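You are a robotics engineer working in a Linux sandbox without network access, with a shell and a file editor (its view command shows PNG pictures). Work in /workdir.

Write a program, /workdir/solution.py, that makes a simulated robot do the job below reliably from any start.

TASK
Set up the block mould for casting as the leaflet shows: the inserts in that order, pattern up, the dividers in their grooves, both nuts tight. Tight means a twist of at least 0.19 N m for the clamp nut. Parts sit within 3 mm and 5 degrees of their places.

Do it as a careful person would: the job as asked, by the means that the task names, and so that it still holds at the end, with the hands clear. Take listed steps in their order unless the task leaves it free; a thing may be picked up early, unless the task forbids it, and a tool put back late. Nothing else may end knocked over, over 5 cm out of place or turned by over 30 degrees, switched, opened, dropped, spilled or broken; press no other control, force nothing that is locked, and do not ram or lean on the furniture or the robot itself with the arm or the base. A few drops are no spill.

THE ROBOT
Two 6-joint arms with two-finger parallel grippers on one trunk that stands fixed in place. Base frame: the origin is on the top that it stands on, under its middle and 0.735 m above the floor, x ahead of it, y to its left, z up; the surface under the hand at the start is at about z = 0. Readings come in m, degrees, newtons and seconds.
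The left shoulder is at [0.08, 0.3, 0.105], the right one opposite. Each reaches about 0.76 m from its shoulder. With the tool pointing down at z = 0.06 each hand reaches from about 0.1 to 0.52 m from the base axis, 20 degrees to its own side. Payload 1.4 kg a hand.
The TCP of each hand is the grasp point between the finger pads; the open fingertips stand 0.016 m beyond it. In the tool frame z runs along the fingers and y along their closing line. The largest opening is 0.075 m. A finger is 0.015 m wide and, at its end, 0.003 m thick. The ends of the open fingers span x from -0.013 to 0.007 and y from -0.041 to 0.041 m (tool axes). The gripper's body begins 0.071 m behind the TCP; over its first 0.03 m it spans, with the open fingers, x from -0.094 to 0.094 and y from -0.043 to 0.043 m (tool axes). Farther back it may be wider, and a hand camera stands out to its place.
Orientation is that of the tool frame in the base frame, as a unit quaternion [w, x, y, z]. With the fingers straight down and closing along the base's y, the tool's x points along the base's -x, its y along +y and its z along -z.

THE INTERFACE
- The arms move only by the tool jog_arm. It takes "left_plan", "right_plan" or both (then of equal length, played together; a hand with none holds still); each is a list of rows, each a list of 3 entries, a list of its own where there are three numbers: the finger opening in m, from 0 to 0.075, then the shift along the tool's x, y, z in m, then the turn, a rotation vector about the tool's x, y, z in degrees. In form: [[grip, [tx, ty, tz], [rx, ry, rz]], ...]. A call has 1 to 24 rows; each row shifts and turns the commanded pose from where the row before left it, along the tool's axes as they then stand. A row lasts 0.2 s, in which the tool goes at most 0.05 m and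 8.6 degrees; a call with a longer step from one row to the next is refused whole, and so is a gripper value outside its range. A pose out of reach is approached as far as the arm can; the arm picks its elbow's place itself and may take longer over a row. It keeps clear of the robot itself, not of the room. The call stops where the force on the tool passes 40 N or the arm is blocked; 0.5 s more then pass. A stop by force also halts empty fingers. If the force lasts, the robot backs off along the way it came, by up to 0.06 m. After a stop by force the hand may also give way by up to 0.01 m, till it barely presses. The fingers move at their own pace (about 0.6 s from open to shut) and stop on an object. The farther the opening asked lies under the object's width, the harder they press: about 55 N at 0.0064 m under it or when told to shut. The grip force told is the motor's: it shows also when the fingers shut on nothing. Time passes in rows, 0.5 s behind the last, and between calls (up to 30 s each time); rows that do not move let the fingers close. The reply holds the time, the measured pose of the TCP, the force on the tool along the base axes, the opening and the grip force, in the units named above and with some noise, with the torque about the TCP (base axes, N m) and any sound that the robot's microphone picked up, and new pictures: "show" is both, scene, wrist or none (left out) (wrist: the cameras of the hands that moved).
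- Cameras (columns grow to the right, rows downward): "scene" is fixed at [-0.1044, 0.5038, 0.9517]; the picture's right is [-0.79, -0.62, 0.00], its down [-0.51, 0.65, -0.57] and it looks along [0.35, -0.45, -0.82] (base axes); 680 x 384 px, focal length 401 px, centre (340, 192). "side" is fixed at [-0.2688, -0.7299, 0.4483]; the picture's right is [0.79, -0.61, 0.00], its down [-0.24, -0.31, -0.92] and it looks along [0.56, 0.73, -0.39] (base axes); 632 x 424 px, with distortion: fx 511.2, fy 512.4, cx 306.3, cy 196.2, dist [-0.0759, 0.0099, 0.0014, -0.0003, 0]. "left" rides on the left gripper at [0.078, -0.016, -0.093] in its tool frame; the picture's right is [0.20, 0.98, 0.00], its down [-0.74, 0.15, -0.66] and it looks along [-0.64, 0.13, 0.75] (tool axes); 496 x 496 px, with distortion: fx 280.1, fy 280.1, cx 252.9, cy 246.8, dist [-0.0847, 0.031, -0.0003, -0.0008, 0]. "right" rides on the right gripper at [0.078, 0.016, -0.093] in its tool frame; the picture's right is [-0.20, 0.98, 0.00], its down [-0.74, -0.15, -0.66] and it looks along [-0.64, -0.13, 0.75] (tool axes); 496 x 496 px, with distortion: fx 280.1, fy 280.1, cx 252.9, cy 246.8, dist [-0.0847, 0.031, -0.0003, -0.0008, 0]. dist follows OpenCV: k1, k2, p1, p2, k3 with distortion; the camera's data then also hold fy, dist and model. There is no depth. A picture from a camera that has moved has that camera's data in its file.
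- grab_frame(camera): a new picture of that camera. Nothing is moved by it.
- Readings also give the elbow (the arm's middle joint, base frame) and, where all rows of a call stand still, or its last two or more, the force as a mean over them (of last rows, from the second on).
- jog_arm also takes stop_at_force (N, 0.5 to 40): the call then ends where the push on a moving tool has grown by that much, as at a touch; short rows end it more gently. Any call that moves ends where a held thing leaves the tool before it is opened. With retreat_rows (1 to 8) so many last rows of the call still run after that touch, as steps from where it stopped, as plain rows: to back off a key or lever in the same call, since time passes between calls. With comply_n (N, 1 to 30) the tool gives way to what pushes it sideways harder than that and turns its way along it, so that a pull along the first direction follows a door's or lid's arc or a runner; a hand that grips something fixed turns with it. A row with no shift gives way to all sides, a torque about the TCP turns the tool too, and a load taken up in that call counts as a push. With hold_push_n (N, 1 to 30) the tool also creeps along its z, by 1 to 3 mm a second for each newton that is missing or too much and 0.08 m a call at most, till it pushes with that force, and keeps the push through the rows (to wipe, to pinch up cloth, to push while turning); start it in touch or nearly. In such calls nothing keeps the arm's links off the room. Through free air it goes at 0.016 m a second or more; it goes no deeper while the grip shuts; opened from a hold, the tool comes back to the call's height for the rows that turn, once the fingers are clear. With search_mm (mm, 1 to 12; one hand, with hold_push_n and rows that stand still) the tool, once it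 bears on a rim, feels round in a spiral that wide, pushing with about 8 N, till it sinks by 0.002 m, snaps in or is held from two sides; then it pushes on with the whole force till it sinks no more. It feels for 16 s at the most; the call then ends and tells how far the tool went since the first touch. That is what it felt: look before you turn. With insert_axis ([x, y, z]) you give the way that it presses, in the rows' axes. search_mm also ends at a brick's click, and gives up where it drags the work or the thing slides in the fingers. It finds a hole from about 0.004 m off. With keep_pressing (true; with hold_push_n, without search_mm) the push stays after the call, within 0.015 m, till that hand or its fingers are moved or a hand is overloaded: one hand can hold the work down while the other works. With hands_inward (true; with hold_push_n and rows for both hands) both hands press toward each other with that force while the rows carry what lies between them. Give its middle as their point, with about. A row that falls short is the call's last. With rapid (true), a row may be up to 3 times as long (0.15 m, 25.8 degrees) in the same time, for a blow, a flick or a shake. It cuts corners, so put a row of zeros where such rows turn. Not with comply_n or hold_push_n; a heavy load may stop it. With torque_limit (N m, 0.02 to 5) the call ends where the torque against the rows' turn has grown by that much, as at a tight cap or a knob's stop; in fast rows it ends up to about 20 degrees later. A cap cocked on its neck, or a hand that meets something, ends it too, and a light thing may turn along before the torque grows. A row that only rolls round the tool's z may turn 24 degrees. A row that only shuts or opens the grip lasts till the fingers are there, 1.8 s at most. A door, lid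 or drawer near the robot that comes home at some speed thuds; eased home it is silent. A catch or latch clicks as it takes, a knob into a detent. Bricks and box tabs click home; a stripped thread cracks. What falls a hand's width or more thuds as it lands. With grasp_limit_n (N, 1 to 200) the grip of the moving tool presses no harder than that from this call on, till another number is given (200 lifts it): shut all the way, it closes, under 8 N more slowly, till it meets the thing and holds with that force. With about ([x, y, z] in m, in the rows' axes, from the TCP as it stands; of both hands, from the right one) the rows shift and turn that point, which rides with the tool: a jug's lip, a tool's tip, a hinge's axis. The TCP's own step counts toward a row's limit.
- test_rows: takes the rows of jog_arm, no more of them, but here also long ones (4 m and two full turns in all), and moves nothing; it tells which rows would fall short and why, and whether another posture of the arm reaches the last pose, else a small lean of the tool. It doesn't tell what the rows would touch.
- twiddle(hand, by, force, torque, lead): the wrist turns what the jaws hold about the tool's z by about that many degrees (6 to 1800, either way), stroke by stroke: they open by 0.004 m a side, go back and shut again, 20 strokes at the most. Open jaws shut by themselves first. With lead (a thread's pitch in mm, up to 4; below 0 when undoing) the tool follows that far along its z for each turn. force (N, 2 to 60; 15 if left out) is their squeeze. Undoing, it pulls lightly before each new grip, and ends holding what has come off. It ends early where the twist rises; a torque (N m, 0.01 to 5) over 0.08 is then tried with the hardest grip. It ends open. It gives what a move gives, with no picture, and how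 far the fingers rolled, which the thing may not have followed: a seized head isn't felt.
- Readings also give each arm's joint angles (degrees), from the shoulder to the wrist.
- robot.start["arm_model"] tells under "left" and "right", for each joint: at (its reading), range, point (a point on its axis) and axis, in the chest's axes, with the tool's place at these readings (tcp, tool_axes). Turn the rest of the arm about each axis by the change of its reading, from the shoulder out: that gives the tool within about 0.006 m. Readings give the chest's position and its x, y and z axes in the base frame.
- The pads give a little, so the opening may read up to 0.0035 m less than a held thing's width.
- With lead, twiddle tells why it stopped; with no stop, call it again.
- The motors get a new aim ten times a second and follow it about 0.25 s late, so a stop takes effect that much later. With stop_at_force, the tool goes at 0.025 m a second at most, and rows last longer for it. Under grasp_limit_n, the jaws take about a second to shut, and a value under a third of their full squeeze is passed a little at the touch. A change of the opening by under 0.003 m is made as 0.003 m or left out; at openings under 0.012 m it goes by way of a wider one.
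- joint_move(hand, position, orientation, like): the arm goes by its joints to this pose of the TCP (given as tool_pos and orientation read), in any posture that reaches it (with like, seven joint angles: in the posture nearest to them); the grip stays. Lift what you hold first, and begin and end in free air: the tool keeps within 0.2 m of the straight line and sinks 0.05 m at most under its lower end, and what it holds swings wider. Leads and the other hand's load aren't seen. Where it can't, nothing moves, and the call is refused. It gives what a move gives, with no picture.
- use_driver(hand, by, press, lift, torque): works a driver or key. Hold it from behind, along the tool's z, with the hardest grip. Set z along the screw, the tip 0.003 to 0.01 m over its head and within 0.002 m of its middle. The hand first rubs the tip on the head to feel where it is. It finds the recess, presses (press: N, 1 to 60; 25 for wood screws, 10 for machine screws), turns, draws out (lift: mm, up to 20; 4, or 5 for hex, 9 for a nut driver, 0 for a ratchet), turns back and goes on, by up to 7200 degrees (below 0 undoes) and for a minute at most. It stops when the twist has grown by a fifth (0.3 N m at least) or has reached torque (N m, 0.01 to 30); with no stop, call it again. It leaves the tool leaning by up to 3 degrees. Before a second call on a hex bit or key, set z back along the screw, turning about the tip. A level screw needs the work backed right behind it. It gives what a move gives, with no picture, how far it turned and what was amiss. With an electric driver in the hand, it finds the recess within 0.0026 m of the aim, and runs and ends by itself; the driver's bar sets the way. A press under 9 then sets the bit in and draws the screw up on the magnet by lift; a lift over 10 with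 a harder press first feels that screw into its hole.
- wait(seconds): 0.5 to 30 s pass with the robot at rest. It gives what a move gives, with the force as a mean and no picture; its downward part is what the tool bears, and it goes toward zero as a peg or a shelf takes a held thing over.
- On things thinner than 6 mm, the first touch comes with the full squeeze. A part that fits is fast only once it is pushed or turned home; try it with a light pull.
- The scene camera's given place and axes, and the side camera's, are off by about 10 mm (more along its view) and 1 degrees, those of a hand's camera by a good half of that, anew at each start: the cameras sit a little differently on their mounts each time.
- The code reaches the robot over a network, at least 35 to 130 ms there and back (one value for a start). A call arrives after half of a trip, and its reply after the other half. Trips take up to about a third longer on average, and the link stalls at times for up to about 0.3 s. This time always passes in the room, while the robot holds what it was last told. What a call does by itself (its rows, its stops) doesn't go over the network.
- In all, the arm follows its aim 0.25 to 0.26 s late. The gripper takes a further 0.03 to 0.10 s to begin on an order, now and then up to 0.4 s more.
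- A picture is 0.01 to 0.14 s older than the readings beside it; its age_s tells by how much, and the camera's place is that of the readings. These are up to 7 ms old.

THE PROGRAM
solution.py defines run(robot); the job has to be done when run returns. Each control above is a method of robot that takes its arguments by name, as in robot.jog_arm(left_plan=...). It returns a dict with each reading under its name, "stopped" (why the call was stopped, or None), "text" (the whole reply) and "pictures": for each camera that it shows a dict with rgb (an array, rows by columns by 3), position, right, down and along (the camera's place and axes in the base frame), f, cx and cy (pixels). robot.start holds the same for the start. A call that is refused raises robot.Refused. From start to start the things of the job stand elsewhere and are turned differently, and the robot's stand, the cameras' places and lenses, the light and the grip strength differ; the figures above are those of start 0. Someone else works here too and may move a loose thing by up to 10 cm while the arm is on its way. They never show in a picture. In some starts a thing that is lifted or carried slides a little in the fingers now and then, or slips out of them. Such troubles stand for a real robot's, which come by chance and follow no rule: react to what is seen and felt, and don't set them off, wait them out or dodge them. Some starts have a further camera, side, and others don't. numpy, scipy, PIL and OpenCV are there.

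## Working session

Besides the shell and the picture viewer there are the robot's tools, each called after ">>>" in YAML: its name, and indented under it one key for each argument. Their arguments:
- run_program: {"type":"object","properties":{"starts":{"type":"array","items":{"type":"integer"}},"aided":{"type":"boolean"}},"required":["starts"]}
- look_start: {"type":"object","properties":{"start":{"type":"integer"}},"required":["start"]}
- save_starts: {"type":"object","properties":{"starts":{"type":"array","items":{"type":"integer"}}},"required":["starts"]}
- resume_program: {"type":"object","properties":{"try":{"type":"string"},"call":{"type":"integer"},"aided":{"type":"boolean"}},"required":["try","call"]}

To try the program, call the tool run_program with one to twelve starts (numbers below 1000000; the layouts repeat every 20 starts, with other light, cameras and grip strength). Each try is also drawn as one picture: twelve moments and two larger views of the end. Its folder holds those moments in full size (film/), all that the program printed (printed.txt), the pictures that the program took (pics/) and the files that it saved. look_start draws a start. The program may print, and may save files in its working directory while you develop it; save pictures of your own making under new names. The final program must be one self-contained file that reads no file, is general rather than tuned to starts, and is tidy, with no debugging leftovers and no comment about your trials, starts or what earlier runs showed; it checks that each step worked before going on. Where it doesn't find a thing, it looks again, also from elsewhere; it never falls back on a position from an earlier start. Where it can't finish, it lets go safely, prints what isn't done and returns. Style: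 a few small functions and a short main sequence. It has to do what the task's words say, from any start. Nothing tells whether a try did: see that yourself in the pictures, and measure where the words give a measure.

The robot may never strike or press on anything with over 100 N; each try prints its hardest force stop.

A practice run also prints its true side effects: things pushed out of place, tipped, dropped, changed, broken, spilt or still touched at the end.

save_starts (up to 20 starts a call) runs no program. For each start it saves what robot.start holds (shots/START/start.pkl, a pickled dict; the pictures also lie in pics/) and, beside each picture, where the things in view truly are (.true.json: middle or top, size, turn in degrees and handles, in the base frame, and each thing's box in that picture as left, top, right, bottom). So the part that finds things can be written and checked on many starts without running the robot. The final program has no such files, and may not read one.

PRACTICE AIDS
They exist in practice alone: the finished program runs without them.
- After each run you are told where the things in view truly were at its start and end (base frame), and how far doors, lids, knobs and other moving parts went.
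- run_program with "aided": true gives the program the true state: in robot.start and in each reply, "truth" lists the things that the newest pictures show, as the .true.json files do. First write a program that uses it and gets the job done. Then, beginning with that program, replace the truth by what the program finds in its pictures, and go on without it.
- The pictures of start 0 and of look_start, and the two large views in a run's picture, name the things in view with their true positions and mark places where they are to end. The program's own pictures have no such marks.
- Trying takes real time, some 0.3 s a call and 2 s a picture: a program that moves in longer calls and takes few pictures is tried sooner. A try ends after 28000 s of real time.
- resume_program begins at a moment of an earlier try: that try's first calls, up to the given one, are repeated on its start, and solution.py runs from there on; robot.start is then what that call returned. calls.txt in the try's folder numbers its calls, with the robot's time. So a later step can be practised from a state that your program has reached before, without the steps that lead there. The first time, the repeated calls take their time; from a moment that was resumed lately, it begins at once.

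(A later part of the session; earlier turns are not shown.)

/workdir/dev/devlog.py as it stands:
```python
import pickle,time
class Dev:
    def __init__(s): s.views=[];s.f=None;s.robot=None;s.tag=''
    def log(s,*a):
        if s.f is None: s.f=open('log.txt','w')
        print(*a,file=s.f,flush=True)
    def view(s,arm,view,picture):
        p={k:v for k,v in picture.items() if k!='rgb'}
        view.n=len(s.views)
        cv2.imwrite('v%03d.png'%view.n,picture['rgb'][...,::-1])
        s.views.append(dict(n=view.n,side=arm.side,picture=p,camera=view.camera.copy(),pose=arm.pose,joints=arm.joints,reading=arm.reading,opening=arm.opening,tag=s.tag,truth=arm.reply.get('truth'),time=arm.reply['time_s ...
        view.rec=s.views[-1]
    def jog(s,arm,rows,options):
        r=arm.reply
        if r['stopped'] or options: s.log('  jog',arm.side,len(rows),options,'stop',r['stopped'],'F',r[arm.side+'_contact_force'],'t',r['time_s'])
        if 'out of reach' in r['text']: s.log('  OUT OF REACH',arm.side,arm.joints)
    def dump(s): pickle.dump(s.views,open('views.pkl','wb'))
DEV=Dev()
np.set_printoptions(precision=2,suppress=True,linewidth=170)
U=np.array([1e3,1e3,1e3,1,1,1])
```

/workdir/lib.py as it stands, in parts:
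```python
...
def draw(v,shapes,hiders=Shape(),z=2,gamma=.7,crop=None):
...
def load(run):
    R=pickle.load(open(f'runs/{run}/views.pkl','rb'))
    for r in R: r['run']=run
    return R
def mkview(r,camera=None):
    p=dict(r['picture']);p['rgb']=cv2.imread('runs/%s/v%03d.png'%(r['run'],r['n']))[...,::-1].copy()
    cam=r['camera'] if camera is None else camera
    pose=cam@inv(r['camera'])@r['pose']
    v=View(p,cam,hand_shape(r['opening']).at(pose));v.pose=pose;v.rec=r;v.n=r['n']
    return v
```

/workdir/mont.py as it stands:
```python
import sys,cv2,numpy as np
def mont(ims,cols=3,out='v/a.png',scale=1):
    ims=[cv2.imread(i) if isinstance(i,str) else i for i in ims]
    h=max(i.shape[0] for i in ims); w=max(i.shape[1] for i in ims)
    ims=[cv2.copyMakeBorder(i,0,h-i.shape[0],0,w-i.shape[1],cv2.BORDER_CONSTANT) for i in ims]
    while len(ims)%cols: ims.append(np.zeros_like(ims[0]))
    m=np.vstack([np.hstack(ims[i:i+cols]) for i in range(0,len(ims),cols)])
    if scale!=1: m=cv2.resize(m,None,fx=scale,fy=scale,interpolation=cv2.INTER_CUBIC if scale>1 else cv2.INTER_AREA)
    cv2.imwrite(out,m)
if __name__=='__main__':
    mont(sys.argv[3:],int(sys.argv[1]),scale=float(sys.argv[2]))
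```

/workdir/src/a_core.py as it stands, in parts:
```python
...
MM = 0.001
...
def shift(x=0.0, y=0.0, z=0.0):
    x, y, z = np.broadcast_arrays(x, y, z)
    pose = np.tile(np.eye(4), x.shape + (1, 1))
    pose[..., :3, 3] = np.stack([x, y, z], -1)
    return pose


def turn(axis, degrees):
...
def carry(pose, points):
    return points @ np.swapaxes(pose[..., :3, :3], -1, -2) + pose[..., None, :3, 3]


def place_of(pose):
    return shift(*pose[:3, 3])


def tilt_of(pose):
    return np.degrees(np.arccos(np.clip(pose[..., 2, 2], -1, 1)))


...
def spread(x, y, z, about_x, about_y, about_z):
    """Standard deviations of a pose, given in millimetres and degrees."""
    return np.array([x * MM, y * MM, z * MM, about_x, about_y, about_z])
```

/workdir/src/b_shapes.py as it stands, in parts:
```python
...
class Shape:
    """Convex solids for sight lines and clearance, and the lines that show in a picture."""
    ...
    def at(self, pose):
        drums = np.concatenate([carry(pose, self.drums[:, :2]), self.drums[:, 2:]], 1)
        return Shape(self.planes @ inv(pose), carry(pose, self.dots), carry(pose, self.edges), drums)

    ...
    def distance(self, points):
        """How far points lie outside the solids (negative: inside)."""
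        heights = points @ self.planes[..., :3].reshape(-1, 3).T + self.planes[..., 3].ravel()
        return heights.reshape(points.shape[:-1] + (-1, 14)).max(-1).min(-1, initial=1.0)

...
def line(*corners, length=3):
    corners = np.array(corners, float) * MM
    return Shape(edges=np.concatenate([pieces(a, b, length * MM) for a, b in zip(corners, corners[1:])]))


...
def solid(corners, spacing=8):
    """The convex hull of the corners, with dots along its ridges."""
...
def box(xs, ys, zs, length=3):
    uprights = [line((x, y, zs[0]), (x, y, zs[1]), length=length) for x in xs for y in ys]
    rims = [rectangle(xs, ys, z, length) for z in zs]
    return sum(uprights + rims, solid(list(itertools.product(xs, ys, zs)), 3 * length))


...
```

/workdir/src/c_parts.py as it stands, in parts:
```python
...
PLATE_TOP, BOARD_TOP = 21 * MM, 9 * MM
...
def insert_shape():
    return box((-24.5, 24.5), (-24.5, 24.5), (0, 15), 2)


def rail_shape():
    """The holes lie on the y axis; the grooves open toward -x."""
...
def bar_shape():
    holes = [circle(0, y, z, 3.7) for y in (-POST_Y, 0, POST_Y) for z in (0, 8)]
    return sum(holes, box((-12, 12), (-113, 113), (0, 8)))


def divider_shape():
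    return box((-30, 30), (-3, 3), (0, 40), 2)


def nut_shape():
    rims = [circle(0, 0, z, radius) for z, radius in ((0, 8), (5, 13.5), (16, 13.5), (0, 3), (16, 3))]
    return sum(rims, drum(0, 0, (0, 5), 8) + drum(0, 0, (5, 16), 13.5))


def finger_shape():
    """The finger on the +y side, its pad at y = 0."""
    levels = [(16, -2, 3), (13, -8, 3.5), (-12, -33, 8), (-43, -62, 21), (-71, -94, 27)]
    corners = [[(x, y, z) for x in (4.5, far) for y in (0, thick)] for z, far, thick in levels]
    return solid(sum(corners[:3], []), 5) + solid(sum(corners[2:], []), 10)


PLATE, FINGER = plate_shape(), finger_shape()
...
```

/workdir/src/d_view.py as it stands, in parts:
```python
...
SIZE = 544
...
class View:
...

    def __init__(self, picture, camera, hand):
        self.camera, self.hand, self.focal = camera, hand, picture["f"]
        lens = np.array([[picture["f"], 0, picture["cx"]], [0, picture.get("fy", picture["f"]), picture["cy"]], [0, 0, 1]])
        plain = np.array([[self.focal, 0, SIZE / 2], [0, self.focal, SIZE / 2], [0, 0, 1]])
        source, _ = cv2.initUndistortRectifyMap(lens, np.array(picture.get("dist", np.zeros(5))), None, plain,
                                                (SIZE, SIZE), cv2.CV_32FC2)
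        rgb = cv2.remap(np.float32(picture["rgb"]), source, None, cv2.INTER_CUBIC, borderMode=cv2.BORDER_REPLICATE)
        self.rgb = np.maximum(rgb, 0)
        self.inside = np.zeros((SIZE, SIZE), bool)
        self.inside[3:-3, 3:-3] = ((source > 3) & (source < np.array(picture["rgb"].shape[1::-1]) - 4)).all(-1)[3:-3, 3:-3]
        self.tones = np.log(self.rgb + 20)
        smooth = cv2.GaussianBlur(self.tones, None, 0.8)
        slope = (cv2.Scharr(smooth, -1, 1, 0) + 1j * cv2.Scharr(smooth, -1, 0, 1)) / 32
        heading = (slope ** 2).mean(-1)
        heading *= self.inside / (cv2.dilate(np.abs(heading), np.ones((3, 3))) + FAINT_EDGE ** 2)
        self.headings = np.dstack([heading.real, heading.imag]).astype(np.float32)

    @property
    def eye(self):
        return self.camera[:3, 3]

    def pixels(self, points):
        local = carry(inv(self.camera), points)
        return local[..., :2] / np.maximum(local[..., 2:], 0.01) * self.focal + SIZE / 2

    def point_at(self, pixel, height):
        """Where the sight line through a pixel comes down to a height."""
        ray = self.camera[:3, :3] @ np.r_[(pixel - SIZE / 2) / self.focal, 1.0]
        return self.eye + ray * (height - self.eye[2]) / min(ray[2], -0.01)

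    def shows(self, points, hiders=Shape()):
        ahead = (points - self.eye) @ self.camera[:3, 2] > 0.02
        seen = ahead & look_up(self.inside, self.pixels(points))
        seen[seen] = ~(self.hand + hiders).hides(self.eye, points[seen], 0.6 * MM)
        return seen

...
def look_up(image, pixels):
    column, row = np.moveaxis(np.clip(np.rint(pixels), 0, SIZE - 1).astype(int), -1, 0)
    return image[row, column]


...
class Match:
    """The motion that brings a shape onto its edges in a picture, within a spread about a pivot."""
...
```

View /workdir/v/a.png

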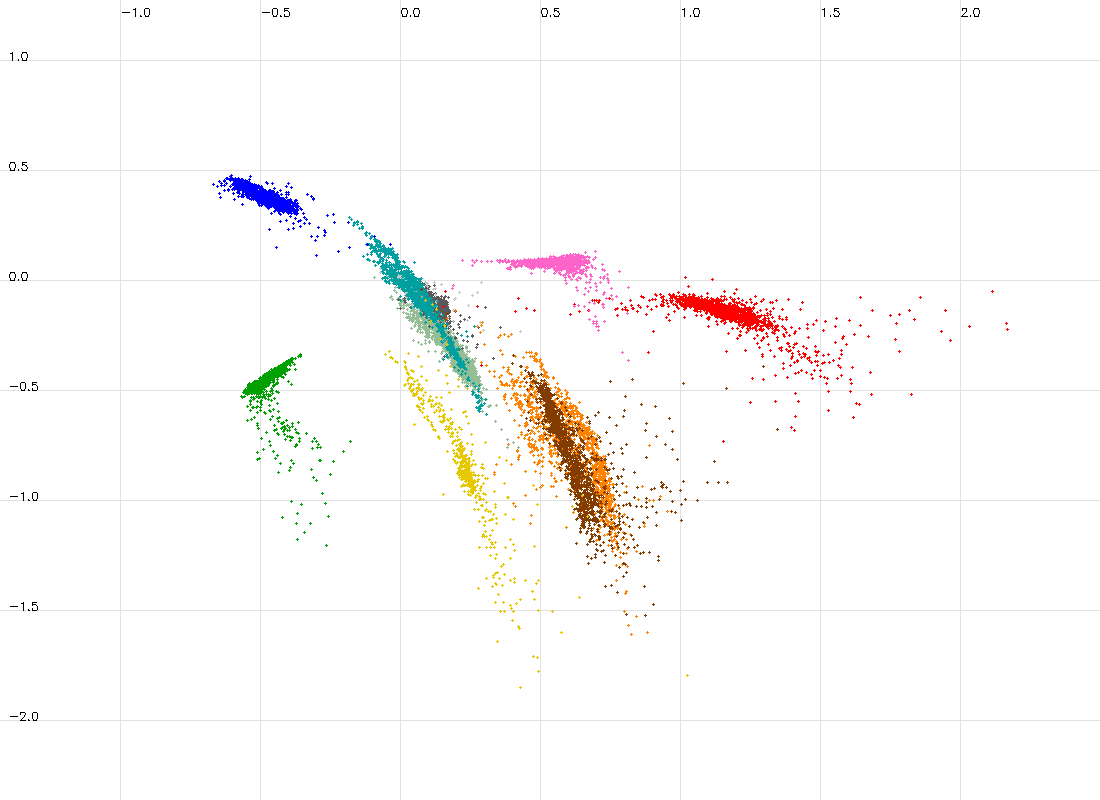

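```bash
cd /workdir; python3 - <<'E'
s=open('src/c_parts.py').read()
s=s.replace('''    levels = [(16, -2, 3), (13, -8, 3.5), (-12, -33, 8), (-43, -62, 21), (-71, -94, 27)]
    corners = [[(x, y, z) for x in (4.5, far) for y in (0, thick)] for z, far, thick in levels]
    return solid(sum(corners[:3], []), 5) + solid(sum(corners[2:], []), 10)
''','''    levels = [(16, -6, 2.7), (-11, -31, 7.4), (-43, -62, 21), (-71, -94, 27)]
    corners = [[(x, y, z) for x in (4.5, far) for y in (0, thick)] for z, far, thick in levels]
    outline = line((4.5, 0, 16), (4.5, 2.7, 16), (4.5, 7.4, -10.8), (4.5, 17.9, -36), length=1.5)
    outline += line((-6, 0, 16), (-8.8, 0, 13), (-16.5, 0, 5), (-35.3, 1.1, -16), length=1.5)
    return outline + solid(sum(corners[:2], []), 5) + solid(sum(corners[1:], []), 10)
''')
s+='''

class Kind:
    """A sort of loose part: its shape, its colours and the ways it can lie."""

    def __init__(self, name, shape, colours, rests, twins):
        self.name, self.shape, self.colours, self.twins = name, shape, colours, np.array(twins)
        self.middle = shift(*(shape.dots.min(0) + shape.dots.max(0)) / 2)
        self.length = np.ptp(shape.dots, axis=0).max()
        self.rests = [self.on_floor(rest @ inv(self.middle)) for rest in rests]

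    def on_floor(self, pose):
        return shift(z=-carry(pose, self.shape.dots)[:, 2].min()) @ pose


# Colours are polygons over log(red / green) and log(blue / green).
PINK = [(0.3, 0.3), (0.85, 0.3), (0.85, -0.05), (0.7, -0.25), (0.3, -0.03)]
GREEN = [(-1.2, -0.15), (-0.2, -0.15), (-0.12, -1.6), (-1.2, -1.6)]
BLUE = [(-1.2, 0.1), (-0.3, 0.1), (-0.25, 0.8), (-1.2, 0.8)]
BROWN = [(0.37, -0.3), (0.8, -0.4), (1.2, -0.9), (1.2, -1.9), (0.6, -1.9), (0.42, -0.8)]
RED = [(0.75, 0.0), (2.5, 0.2), (2.5, -0.9), (1.3, -0.8), (0.8, -0.3)]
BRASS = [(-0.1, -0.3), (0.06, -0.33), (0.28, -0.68), (0.42, -1.1), (0.55, -1.9), (0.1, -1.9)]
STEEL = [(-0.3, 0.4), (-0.1, 0.4), (0.1, -0.02), (0.06, -0.15), (-0.1, -0.1)]

UPRIGHT, HALF_TURN = np.eye(4), turn("z", 180)
INSERTS = [Kind(name + " insert", insert_shape(), colours, [UPRIGHT], turn("z", [0, 90, 180, 270]))
           for name, colours in (("flower", PINK), ("pyramid", GREEN), ("ring", BLUE))]
RAIL = Kind("rail", rail_shape(), BROWN, [UPRIGHT], [UPRIGHT])
DIVIDER = Kind("divider", divider_shape(), STEEL, [UPRIGHT], [UPRIGHT, HALF_TURN])
BAR = Kind("clamp bar", bar_shape(), RED, [UPRIGHT], [UPRIGHT, HALF_TURN])
NUT = Kind("nut", nut_shape(), BRASS, turn("y", [0, 44, 90]), turn("z", np.arange(0, 360, 15)))
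'''
open('src/c_parts.py','w').write(s)
s=open('src/d_view.py').read()
s=s.replace("def __init__(self, picture, camera, hand):","def __init__(self, picture, camera, hand, grey=0.0):")
s=s.replace('''        self.tones = np.log(self.rgb + 20)
''','''        self.tones = np.log(self.rgb + 20)
        levels = np.log(cv2.GaussianBlur(self.rgb, None, 0.9) + 2)
        self.chroma = levels[..., ::2] - levels[..., 1:2] - grey
        self.free = self.inside.copy()
        for planes in hand.planes:
            self.free &= ~self.covered_by(hand.dots[Shape(planes).distance(hand.dots) < 1e-5], 2)
''')
s=s.replace('''    def shows(self''','''    def covered_by(self, points, grown=0):
        mask = np.zeros((SIZE, SIZE), np.uint8)
        cv2.fillConvexPoly(mask, cv2.convexHull(np.int32(self.pixels(points) * 8)), 1, shift=3)
        return cv2.dilate(mask, np.ones((2 * grown + 1,) * 2)) > 0

    def tint(self, colours):
        """Where the picture has one of the colours."""
        table = cv2.fillPoly(np.zeros((SIZE, SIZE), np.uint8), [np.int32(np.multiply(colours, 100) + SIZE / 2)], 1)
        return np.float32(look_up(table, self.chroma * 100 + SIZE / 2) * (self.rgb.max(-1) > 12) * self.inside)

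    def shows(self''')
s+='''

# ---------------------------------------------------------------- finding loose parts

def floor_under(point, plate):
    x, y, _ = point - plate[:3, 3]
    return BOARD_TOP if abs(x - 0.02) < 0.19 and abs(y) < 0.46 else 0.0


def measure(view, kind, pose, spread, hiders=Shape()):
    """The pose near a guess at which a part best fits the picture, and how well it fits (0 to 1)."""
    tint = view.tint(kind.colours)
    match = Match(view, kind.shape.at(pose), place_of(pose @ kind.middle), spread, hiders, cv2.GaussianBlur(tint, None, 1))
    pose = match.motion @ pose
    dots = carry(pose, kind.shape.dots)
    body = view.covered_by(dots) & view.free
    halo = view.covered_by(dots, 5) & view.free
    overlap = tint[body].sum() / (body.sum() + tint[halo & ~body].sum() + 1)
    return pose, np.sqrt(match.share * overlap) * min(1, view.shows(dots).mean() / 0.8)


def guesses(view, kind, tint, middle):
    """For each way the part can lie and each quarter turn, the pose that best fills a patch of its colour."""
    random = np.random.default_rng(0)
    soft = np.where(view.free, cv2.GaussianBlur(tint, None, 1.5), np.float32(0.45))
    dots = kind.shape.dots[random.permutation(len(kind.shape.dots))[:60]]
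    found = []
    for rest, quarter in itertools.product(kind.rests, (0, 90, 180, 270)):
        best = np.array([[*middle[:2], quarter]])
        for width in (1, 0.4, 0.15):
            tries = np.resize(best, (400, 3)) + width * random.uniform(-1, 1, (400, 3)) * [kind.length / 3, kind.length / 3, 45]
            poses = shift(*tries.T[:2], middle[2]) @ turn("z", tries[:, 2]) @ rest
            score = look_up(soft, view.pixels(carry(poses, dots))).mean(1)
            best = tries[np.argsort(-score)[:5]]
        found.append((score.max(), poses[score.argmax()]))
    top = max(score for score, _ in found)
    return [pose for score, pose in found if score > max(0.4, top - 0.15)]


def find(view, kind, plate, hiders=Shape()):
    """All parts of a kind that the picture shows, as (pose, fit)."""
    tint, found = view.tint(kind.colours) * view.free, []
    tint[view.covered_by(carry(plate, PLATE.dots[PLATE.dots[:, 2] < MM]), 3)] = 0
    for _ in range(6):
        count, labels, stats, centres = cv2.connectedComponentsWithStats(cv2.morphologyEx(np.uint8(tint), cv2.MORPH_OPEN, np.ones((3, 3))))
        if count < 2:
            break
        patch = 1 + stats[1:, 4].argmax()
        middle = view.point_at(centres[patch], BOARD_TOP + kind.middle[2, 3])
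        area = stats[patch, 4] * (norm(middle - view.eye) / view.focal) ** 2
        size = np.sort(np.ptp(kind.shape.dots, axis=0))
        fits = []
        if area > 0.2 * size[0] * size[2] and norm(middle - view.eye) < 0.5 and 0.03 < middle[0] < plate[0, 3] + 0.24:
            middle[2] = floor_under(middle, plate)
            tilt = 1.5 if kind.length > 0.1 else 9
            fits = [measure(view, kind, pose, spread(3, 3, 3, tilt, tilt, tilt + 1), hiders) for pose in guesses(view, kind, tint, middle)]
        pose, fit = max(fits, key=lambda entry: entry[1], default=(None, 0))
        if fit > 0.45:
            found.append((pose, fit))
        tint[view.covered_by(carry(pose, kind.shape.dots), 3) if fit > 0.45 else labels == patch] = 0
    return found
'''
open('src/d_view.py','w').write(s)
E
cat > tfind.py <<'E'
from lib import *
DB=pickle.load(open('db.pkl','rb'))
KN={'flower insert':INSERTS[0],'pyramid insert':INSERTS[1],'ring insert':INSERTS[2],'grooved rail':RAIL,'clamp bar':BAR,'clamp nut':NUT}
for run in sys.argv[1:]:
    run='008_start'+run
    tr=pickle.load(open(f'runs/{run}/truth.pkl','rb'));b=[t for t in tr if t['name']=='mould base'][0]['centre'];P=shift(b[0],b[1],PLATE_TOP)
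    res={};t0=time.time()
    for r in DB:
        if r['run']!=run or r['tag']!='survey': continue
        v=mkview(r,r['best']);v.chroma-=[.03,-.06]
        for n,k in KN.items():
            for pose,fit in find(v,k,P):
                c=(pose@k.middle)[:3,3];ts=[t for t in tr if t['name']==n];t=min(ts,key=lambda t:norm(c-t['centre']))
                e=(c-t['centre'])*1e3;yaw=np.degrees(np.arctan2(pose[1,0],pose[0,0]))
                per={RAIL:360,BAR:180}.get(k,90);dy=(yaw-t['yaw']-90+per/2)%per-per/2
                res.setdefault((n,tuple(t['centre']),t['tilt']),[]).append((fit,'v%d f%.2f e%.0f,%.0f,%.0f y%.0f t%.0f'%(r['n'],fit,*e,dy if k is not NUT else 0,tilt_of(pose))))
    print(run,time.time()-t0)
    for t in tr:
        if t['name'] in KN: print(' ',t['name'][:7],t['tilt'],' | '.join(x[1] for x in sorted(res.get((t['name'],tuple(t['centre']),t['tilt']),[]),reverse=True)))
E
python3 tfind.py 0 1 7 > v/o1 & python3 tfind.py 8 12 15 > v/o2; wait; cat v/o1 v/o2
```

```text
008_start0 18.006253719329834
  flower  0 v3 f0.87 e1,1,2 y0 t1 | v2 f0.61 e-1,-1,-5 y-2 t8
  pyramid 14 v1 f0.81 e-3,-4,-12 y-2 t6
  ring in 12 v19 f0.81 e-1,0,1 y1 t12 | v18 f0.76 e-6,8,-8 y2 t10 | v4 f0.74 e-5,-9,-7 y-1 t9
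  grooved 0 v2 f0.85 e5,-1,-7 y180 t4 | v1 f0.68 e-2,2,-6 y-1 t0
  clamp b 0 v17 f0.93 e2,1,-3 y1 t2 | v18 f0.68 e2,1,-3 y1 t2 | v21 f0.57 e-1,-7,-6 y0 t0 | v16 f0.53 e-11,41,-8 y6 t2
  grooved 0 v6 f0.95 e1,5,-4 y-180 t1
  clamp b 0 v21 f0.97 e-1,-5,-5 y0 t1 | v17 f0.93 e5,2,-4 y2 t3 | v18 f0.61 e5,3,-6 y1 t2
  clamp n 14 v15 f0.86 e-9,-3,-4 y0 t9 | v16 f0.85 e-4,-2,-7 y0 t14 | v16 f0.61 e57,-130,0 y0 t57 | v2 f0.57 e147,591,13 y0 t76 | v16 f0.48 e34,-154,4 y0 t68
  clamp n 48 v21 f0.89 e-1,-5,-2 y0 t54 | v17 f0.87 e1,1,-1 y0 t51 | v16 f0.85 e-12,-5,0 y0 t50 | v15 f0.80 e-27,-4,-0 y0 t49
008_start1 19.45746684074402
  flower  0 v7 f0.85 e-2,5,0 y1 t5 | v1 f0.81 e-0,1,1 y-0 t1 | v0 f0.76 e1,5,-1 y-1 t2
  pyramid 0 v0 f0.89 e-1,2,-1 y0 t2 | v1 f0.74 e-0,0,1 y1 t1
  ring in 0 v2 f0.90 e0,-2,-1 y0 t2 | v3 f0.86 e0,0,1 y0 t1 | v19 f0.80 e2,14,-5 y-4 t3 | v20 f0.80 e1,9,-6 y-0 t3 | v1 f0.71 e3,-4,-7 y1 t5
  grooved 0 v6 f0.96 e6,5,-6 y-179 t2 | v7 f0.93 e2,3,-2 y-179 t2 | v1 f0.57 e9,8,-3 y-177 t2
  clamp b 0 v18 f0.96 e2,2,-3 y1 t2 | v20 f0.95 e4,2,-5 y1 t2 | v5 f0.92 e6,-7,-6 y-1 t4 | v17 f0.91 e8,14,-8 y-1 t3
  grooved 0 v1 f0.83 e2,-63,-4 y6 t4 | v7 f0.79 e-1,7,-1 y179 t2 | v16 f0.71 e-68,-1156,-7 y-115 t1 | v0 f0.70 e0,1,-4 y-179 t2 | v22 f0.69 e171,-1138,-11 y-111 t2 | v22 f0.62 e2,-1117,-8 y50 t2 | v15 f0.61 e-13,-1136,-7 y-102 t2 | v21 f0.61 e253,-1109,-8 y53 t2 | v16 f0.57 e-93,-1101,-10 y-106 t1 | v2 f0.50 e3,-0,-4 y180 t1 | v15 f0.46 e-104,-1148,-11 y65 t2
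  clamp b 0 v20 f0.95 e6,2,-5 y1 t3 | v18 f0.91 e7,1,-6 y-1 t3 | v5 f0.91 e6,-4,-5 y-1 t4 | v21 f0.77 e1,2,-7 y1 t2
  clamp n 0 v18 f0.91 e-1,3,-5 y0 t3 | v17 f0.86 e1,5,-4 y0 t1 | v5 f0.83 e1,-5,-4 y0 t1 | v4 f0.65 e1,-10,1 y0 t63
  clamp n 0 v17 f0.86 e2,3,-4 y0 t2 | v18 f0.85 e2,1,-5 y0 t5 | v16 f0.79 e1,5,-6 y0 t1 | v5 f0.75 e3,-8,-3 y0 t6
008_start7 16.59979772567749
  flower  0 v1 f0.87 e-1,0,2 y0 t0 | v0 f0.84 e-3,3,1 y0 t1
  pyramid 17 v2 f0.72 e-2,-2,-3 y2 t15 | v1 f0.69 e1,-1,-4 y0 t19
  ring in 0 v4 f0.91 e-0,1,1 y-0 t2 | v20 f0.87 e0,0,-0 y0 t2 | v3 f0.80 e-3,-12,-5 y-3 t16 | v2 f0.52 e-5,-8,-1 y4 t27
  grooved 0 v1 f0.98 e0,-1,-0 y-179 t2 | v2 f0.98 e-1,0,0 y-180 t1 | v16 f0.72 e49,-1108,-10 y77 t3 | v15 f0.71 e24,-1117,-9 y80 t2 | v16 f0.69 e-21,-1140,-13 y-114 t2 | v15 f0.65 e-73,-1135,-11 y71 t1 | v22 f0.59 e71,-1155,-12 y-133 t2 | v22 f0.53 e199,-1122,-7 y69 t2 | v0 f0.47 e-18,-52,-2 y2 t2
  clamp b 0 v5 f0.94 e4,-5,-5 y-1 t3 | v18 f0.91 e2,3,-4 y1 t4 | v4 f0.88 e3,-7,-5 y-1 t2 | v20 f0.83 e3,18,-4 y-0 t3 | v17 f0.80 e4,5,-4 y1 t3 | v16 f0.52 e-4,-36,-5 y3 t3
  grooved 0 v6 f0.97 e2,4,-1 y-179 t1 | v1 f0.96 e2,-0,-0 y-180 t1 | v7 f0.89 e2,5,-2 y-179 t1 | v2 f0.71 e0,1,-0 y-179 t1 | v0 f0.53 e-71,-30,-4 y-85 t2
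  clamp b 0 v5 f0.95 e6,-7,-6 y-1 t3 | v20 f0.91 e3,1,-4 y1 t4 | v17 f0.90 e6,6,-4 y1 t4 | v21 f0.90 e0,-8,-6 y0 t2 | v18 f0.90 e2,2,-2 y1 t3
  clamp n 0 v4 f0.86 e-3,-3,-4 y0 t3 | v19 f0.83 e-4,5,-6 y0 t2 | v3 f0.78 e-3,-5,-5 y0 t2
  clamp n 43 v21 f0.85 e-2,-7,-2 y0 t47 | v17 f0.82 e1,1,-2 y0 t48
008_start8 17.973371028900146
  flower  0 v20 f0.89 e0,2,-0 y-1 t2 | v2 f0.82 e-1,0,2 y-1 t2 | v1 f0.78 e-6,6,-1 y-1 t0 | v3 f0.78 e0,0,2 y-0 t0 | v19 f0.75 e0,3,0 y-0 t2
  pyramid 0 v1 f0.92 e-4,3,3 y-1 t2 | v0 f0.88 e-3,3,-1 y-1 t1
  ring in 0 v2 f0.82 e-1,-7,-1 y-2 t2 | v4 f0.82 e-0,-7,-1 y-0 t16 | v19 f0.82 e-1,-0,-2 y2 t6 | v18 f0.81 e-1,4,-2 y1 t2 | v20 f0.65 e0,-3,0 y-0 t5 | v3 f0.64 e-1,-5,-2 y-3 t4
  grooved 0 v2 f0.94 e-0,0,0 y-180 t1
  clamp b 0 v17 f0.93 e3,4,-4 y1 t3 | v5 f0.91 e3,-7,-5 y-1 t3 | v18 f0.79 e3,4,-4 y0 t3 | v21 f0.50 e1,-6,-8 y0 t0
  grooved 0 v6 f0.98 e-0,4,-2 y-179 t1 | v2 f0.95 e0,1,0 y-180 t2 | v16 f0.62 e11,-1100,-15 y-133 t2 | v1 f0.59 e-31,52,-0 y44 t4 | v0 f0.58 e-29,67,0 y68 t5 | v0 f0.57 e-15,103,1 y-108 t2 | v15 f0.56 e-140,-1127,-11 y-139 t3 | v22 f0.54 e108,-1112,-8 y36 t1 | v22 f0.48 e-38,-1126,-6 y-163 t4
  clamp b 0 v21 f0.96 e0,-5,-5 y0 t1 | v17 f0.91 e5,6,-5 y1 t4 | v18 f0.75 e4,1,-4 y1 t3 | v5 f0.72 e7,-6,-6 y1 t2 | v20 f0.46 e6,0,-7 y1 t3
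  clamp n 90 v16 f0.77 e-6,-4,-1 y0 t90
  clamp n 15 v17 f0.89 e2,1,-4 y0 t15 | v16 f0.81 e-8,-4,-5 y0 t8 | v21 f0.81 e0,-6,-4 y0 t10 | v15 f0.64 e-24,-4,-3 y0 t9
008_start12 16.40972089767456
  flower  15 v2 f0.88 e-1,1,1 y2 t16 | v1 f0.83 e4,-5,-4 y-5 t5
  pyramid 14 v2 f0.79 e-2,-10,-5 y3 t22 | v18 f0.57 e0,3,-1 y1 t15 | v1 f0.56 e-3,2,0 y-1 t13 | v3 f0.48 e-3,-1,-6 y-1 t11
  ring in 9 v3 f0.76 e-6,-6,-1 y-1 t22 | v2 f0.71 e-4,-14,-13 y-1 t5 | v18 f0.65 e0,4,-9 y0 t17
  grooved 0 v2 f0.94 e-0,-0,-1 y-180 t1 | v1 f0.54 e2,-1,-4 y-180 t0 | v6 f0.51 e0,2,-2 y0 t0
  clamp b 0 v19 f0.97 e1,-3,-2 y-0 t2 | v15 f0.94 e2,-0,-2 y1 t3 | v14 f0.54 e19,3,-11 y-3 t3
  grooved 0 v6 f0.91 e2,2,-4 y-180 t1 | v2 f0.55 e3,-2,-1 y-179 t2 | v20 f0.54 e-100,-1136,-6 y97 t1
  clamp b 0 v19 f0.95 e2,-3,-2 y-0 t2 | v15 f0.90 e4,0,-3 y2 t4 | v14 f0.65 e16,5,-8 y1 t3
  clamp n 0 v16 f0.90 e-0,2,-4 y0 t1 | v15 f0.90 e1,5,-4 y0 t3 | v5 f0.88 e1,-3,-4 y0 t0 | v4 f0.85 e1,-7,-4 y0 t1
  clamp n 47 v20 f0.88 e-2,-3,-1 y0 t49 | v14 f0.82 e4,1,-1 y0 t50 | v15 f0.79 e-3,1,4 y0 t49
008_start15 16.890134572982788
  flower  0 v3 f0.98 e-0,1,4 y-0 t0 | v2 f0.89 e0,-1,-1 y-0 t2 | v1 f0.81 e-9,6,-3 y-1 t0 | v18 f0.76 e1,4,-2 y0 t5
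  pyramid 0 v2 f0.91 e-0,0,-1 y-0 t1 | v1 f0.79 e-7,4,-1 y-0 t1
  ring in 0 v17 f0.91 e-1,-0,2 y0 t5 | v5 f0.79 e1,-1,-1 y-0 t2 | v16 f0.78 e-1,4,-6 y0 t2 | v4 f0.78 e-0,-1,-0 y-1 t2 | v3 f0.74 e-1,-11,-4 y2 t4 | v15 f0.72 e0,5,-6 y1 t2
  grooved 0 v18 f0.89 e6,11,-7 y-179 t2 | v6 f0.75 e-2,2,1 y180 t1 | v3 f0.64 e3,-7,-4 y-179 t2 | v2 f0.52 e5,-50,-7 y-170 t5
  clamp b 0 v15 f0.88 e2,-1,-2 y1 t5 | v19 f0.87 e2,-4,-1 y-0 t3
  grooved 0 v6 f0.67 e-40,48,1 y-179 t2 | v2 f0.65 e-42,48,2 y1 t1 | v5 f0.46 e-15,21,-2 y3 t2
  clamp b 0 v15 f0.86 e7,-1,-5 y-1 t5 | v19 f0.85 e3,-5,-3 y-0 t3 | v14 f0.55 e1,-43,-6 y2 t3
  clamp n 90 v14 f0.88 e1,-5,-3 y0 t84 | v13 f0.75 e-5,-9,0 y0 t81 | v3 f0.48 e-89,512,-1 y0 t73
  clamp n 0 v15 f0.84 e4,-1,-4 y0 t1 | v19 f0.83 e3,-7,-3 y0 t1 | v20 f0.81 e-1,-8,-3 y0 t2 | v14 f0.75 e3,-3,-5 y0 t3 | v2 f0.54 e-139,689,6 y0 t75
```

```bash
cd /workdir; cat > t.py <<'E'
from lib import *
DB=pickle.load(open('db.pkl','rb'))
ims=[]
for run,n,k in [('1',18,NUT),('12',16,NUT),('8',16,NUT),('15',14,NUT),('12',20,NUT),('7',21,NUT),('8',17,NUT),('7',4,NUT)]:
    run='008_start'+run
    tr=pickle.load(open(f'runs/{run}/truth.pkl','rb'));b=[t for t in tr if t['name']=='mould base'][0]['centre'];P=shift(b[0],b[1],PLATE_TOP)
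    r=[r for r in DB if r['run']==run and r['n']==n][0];v=mkview(r,r['best']);v.chroma-=[.03,-.06]
    pose,fit=max(find(v,k,P),key=lambda e:e[1])
    ims.append(draw(v,[k.shape.at(pose)],z=6,crop=62))
print([(t['name'],t['size']) for t in tr])
mont(ims,4)
E
python3 t.py
```

```text
[('flower insert', [0.049, 0.049, 0.019]), ('pyramid insert', [0.049, 0.049, 0.019]), ('ring insert', [0.049, 0.049, 0.019]), ('grooved rail', [0.226, 0.022, 0.04]), ('clamp bar', [0.226, 0.024, 0.008]), ('grooved rail', [0.226, 0.022, 0.04]), ('clamp bar', [0.226, 0.024, 0.008]), ('divider', [0.006, 0.06, 0.04]), ('divider', [0.006, 0.06, 0.04]), ('divider', [0.006, 0.06, 0.04]), ('divider', [0.006, 0.06, 0.04]), ('clamp nut', [0.027, 0.027, 0.016]), ('clamp nut', [0.027, 0.027, 0.016]), ('mould base', [0.25, 0.14, 0.072]), ('block mould work board', [0.9, 0.36, 0.021]), ('leaflet', [0.42, 0.193, 0.265])]
```

View /workdir/v/a.png

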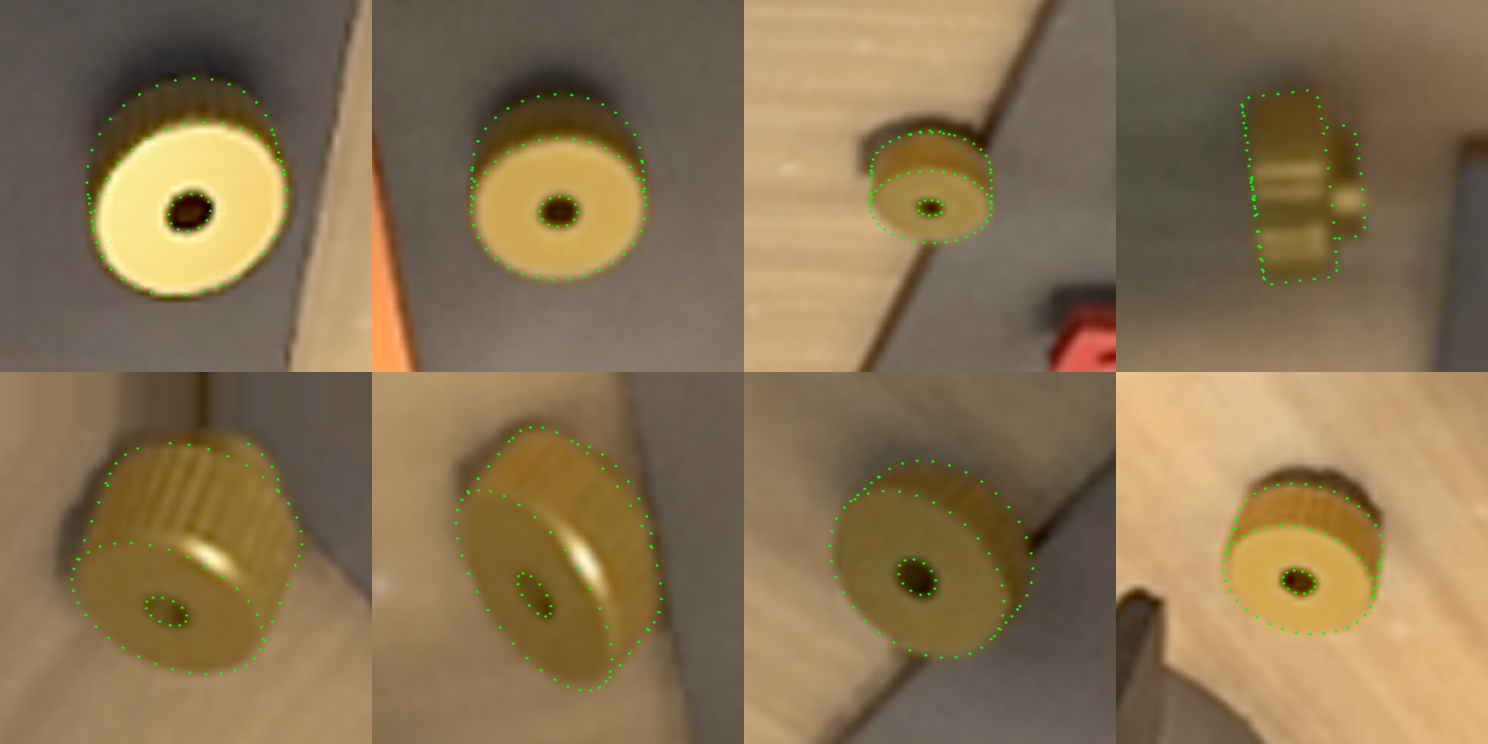

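```bash
cd /workdir; cat > t.py <<'E'
from lib import *
DB=pickle.load(open('db.pkl','rb'))
ims=[]
def rack():
    s=Shape()
    for y in (-215,-260,-305,-350):
        for d in(-1,1): s+=box((-95,-45),sorted((y+d*4,y+d*10)),(-12,0),2)
        s+=divider_shape().at(shift(-.07,y*MM,-.012))
    for y in (-370,-230): s+=box((25,135),(y-5,y+5),(-12,-4),2)
    return s
for run,n in [('8',18),('8',17),('1',4),('1',18)]:
    run='008_start'+run
    tr=pickle.load(open(f'runs/{run}/truth.pkl','rb'));b=[t for t in tr if t['name']=='mould base'][0]['centre'];P=shift(b[0],b[1],PLATE_TOP)
    r=[r for r in DB if r['run']==run and r['n']==n][0];v=mkview(r,r['best']);v.chroma-=[.03,-.06]
    S=rack().at(P);m=Match(v,S+PLATE.at(P),v.camera,spread(2,2,2,.5,.5,.5))
    ims.append(draw(v,[S.at(m.motion)],z=3,crop=250))
mont(ims,2)
E
python3 t.py
```

```text
(no output)
```

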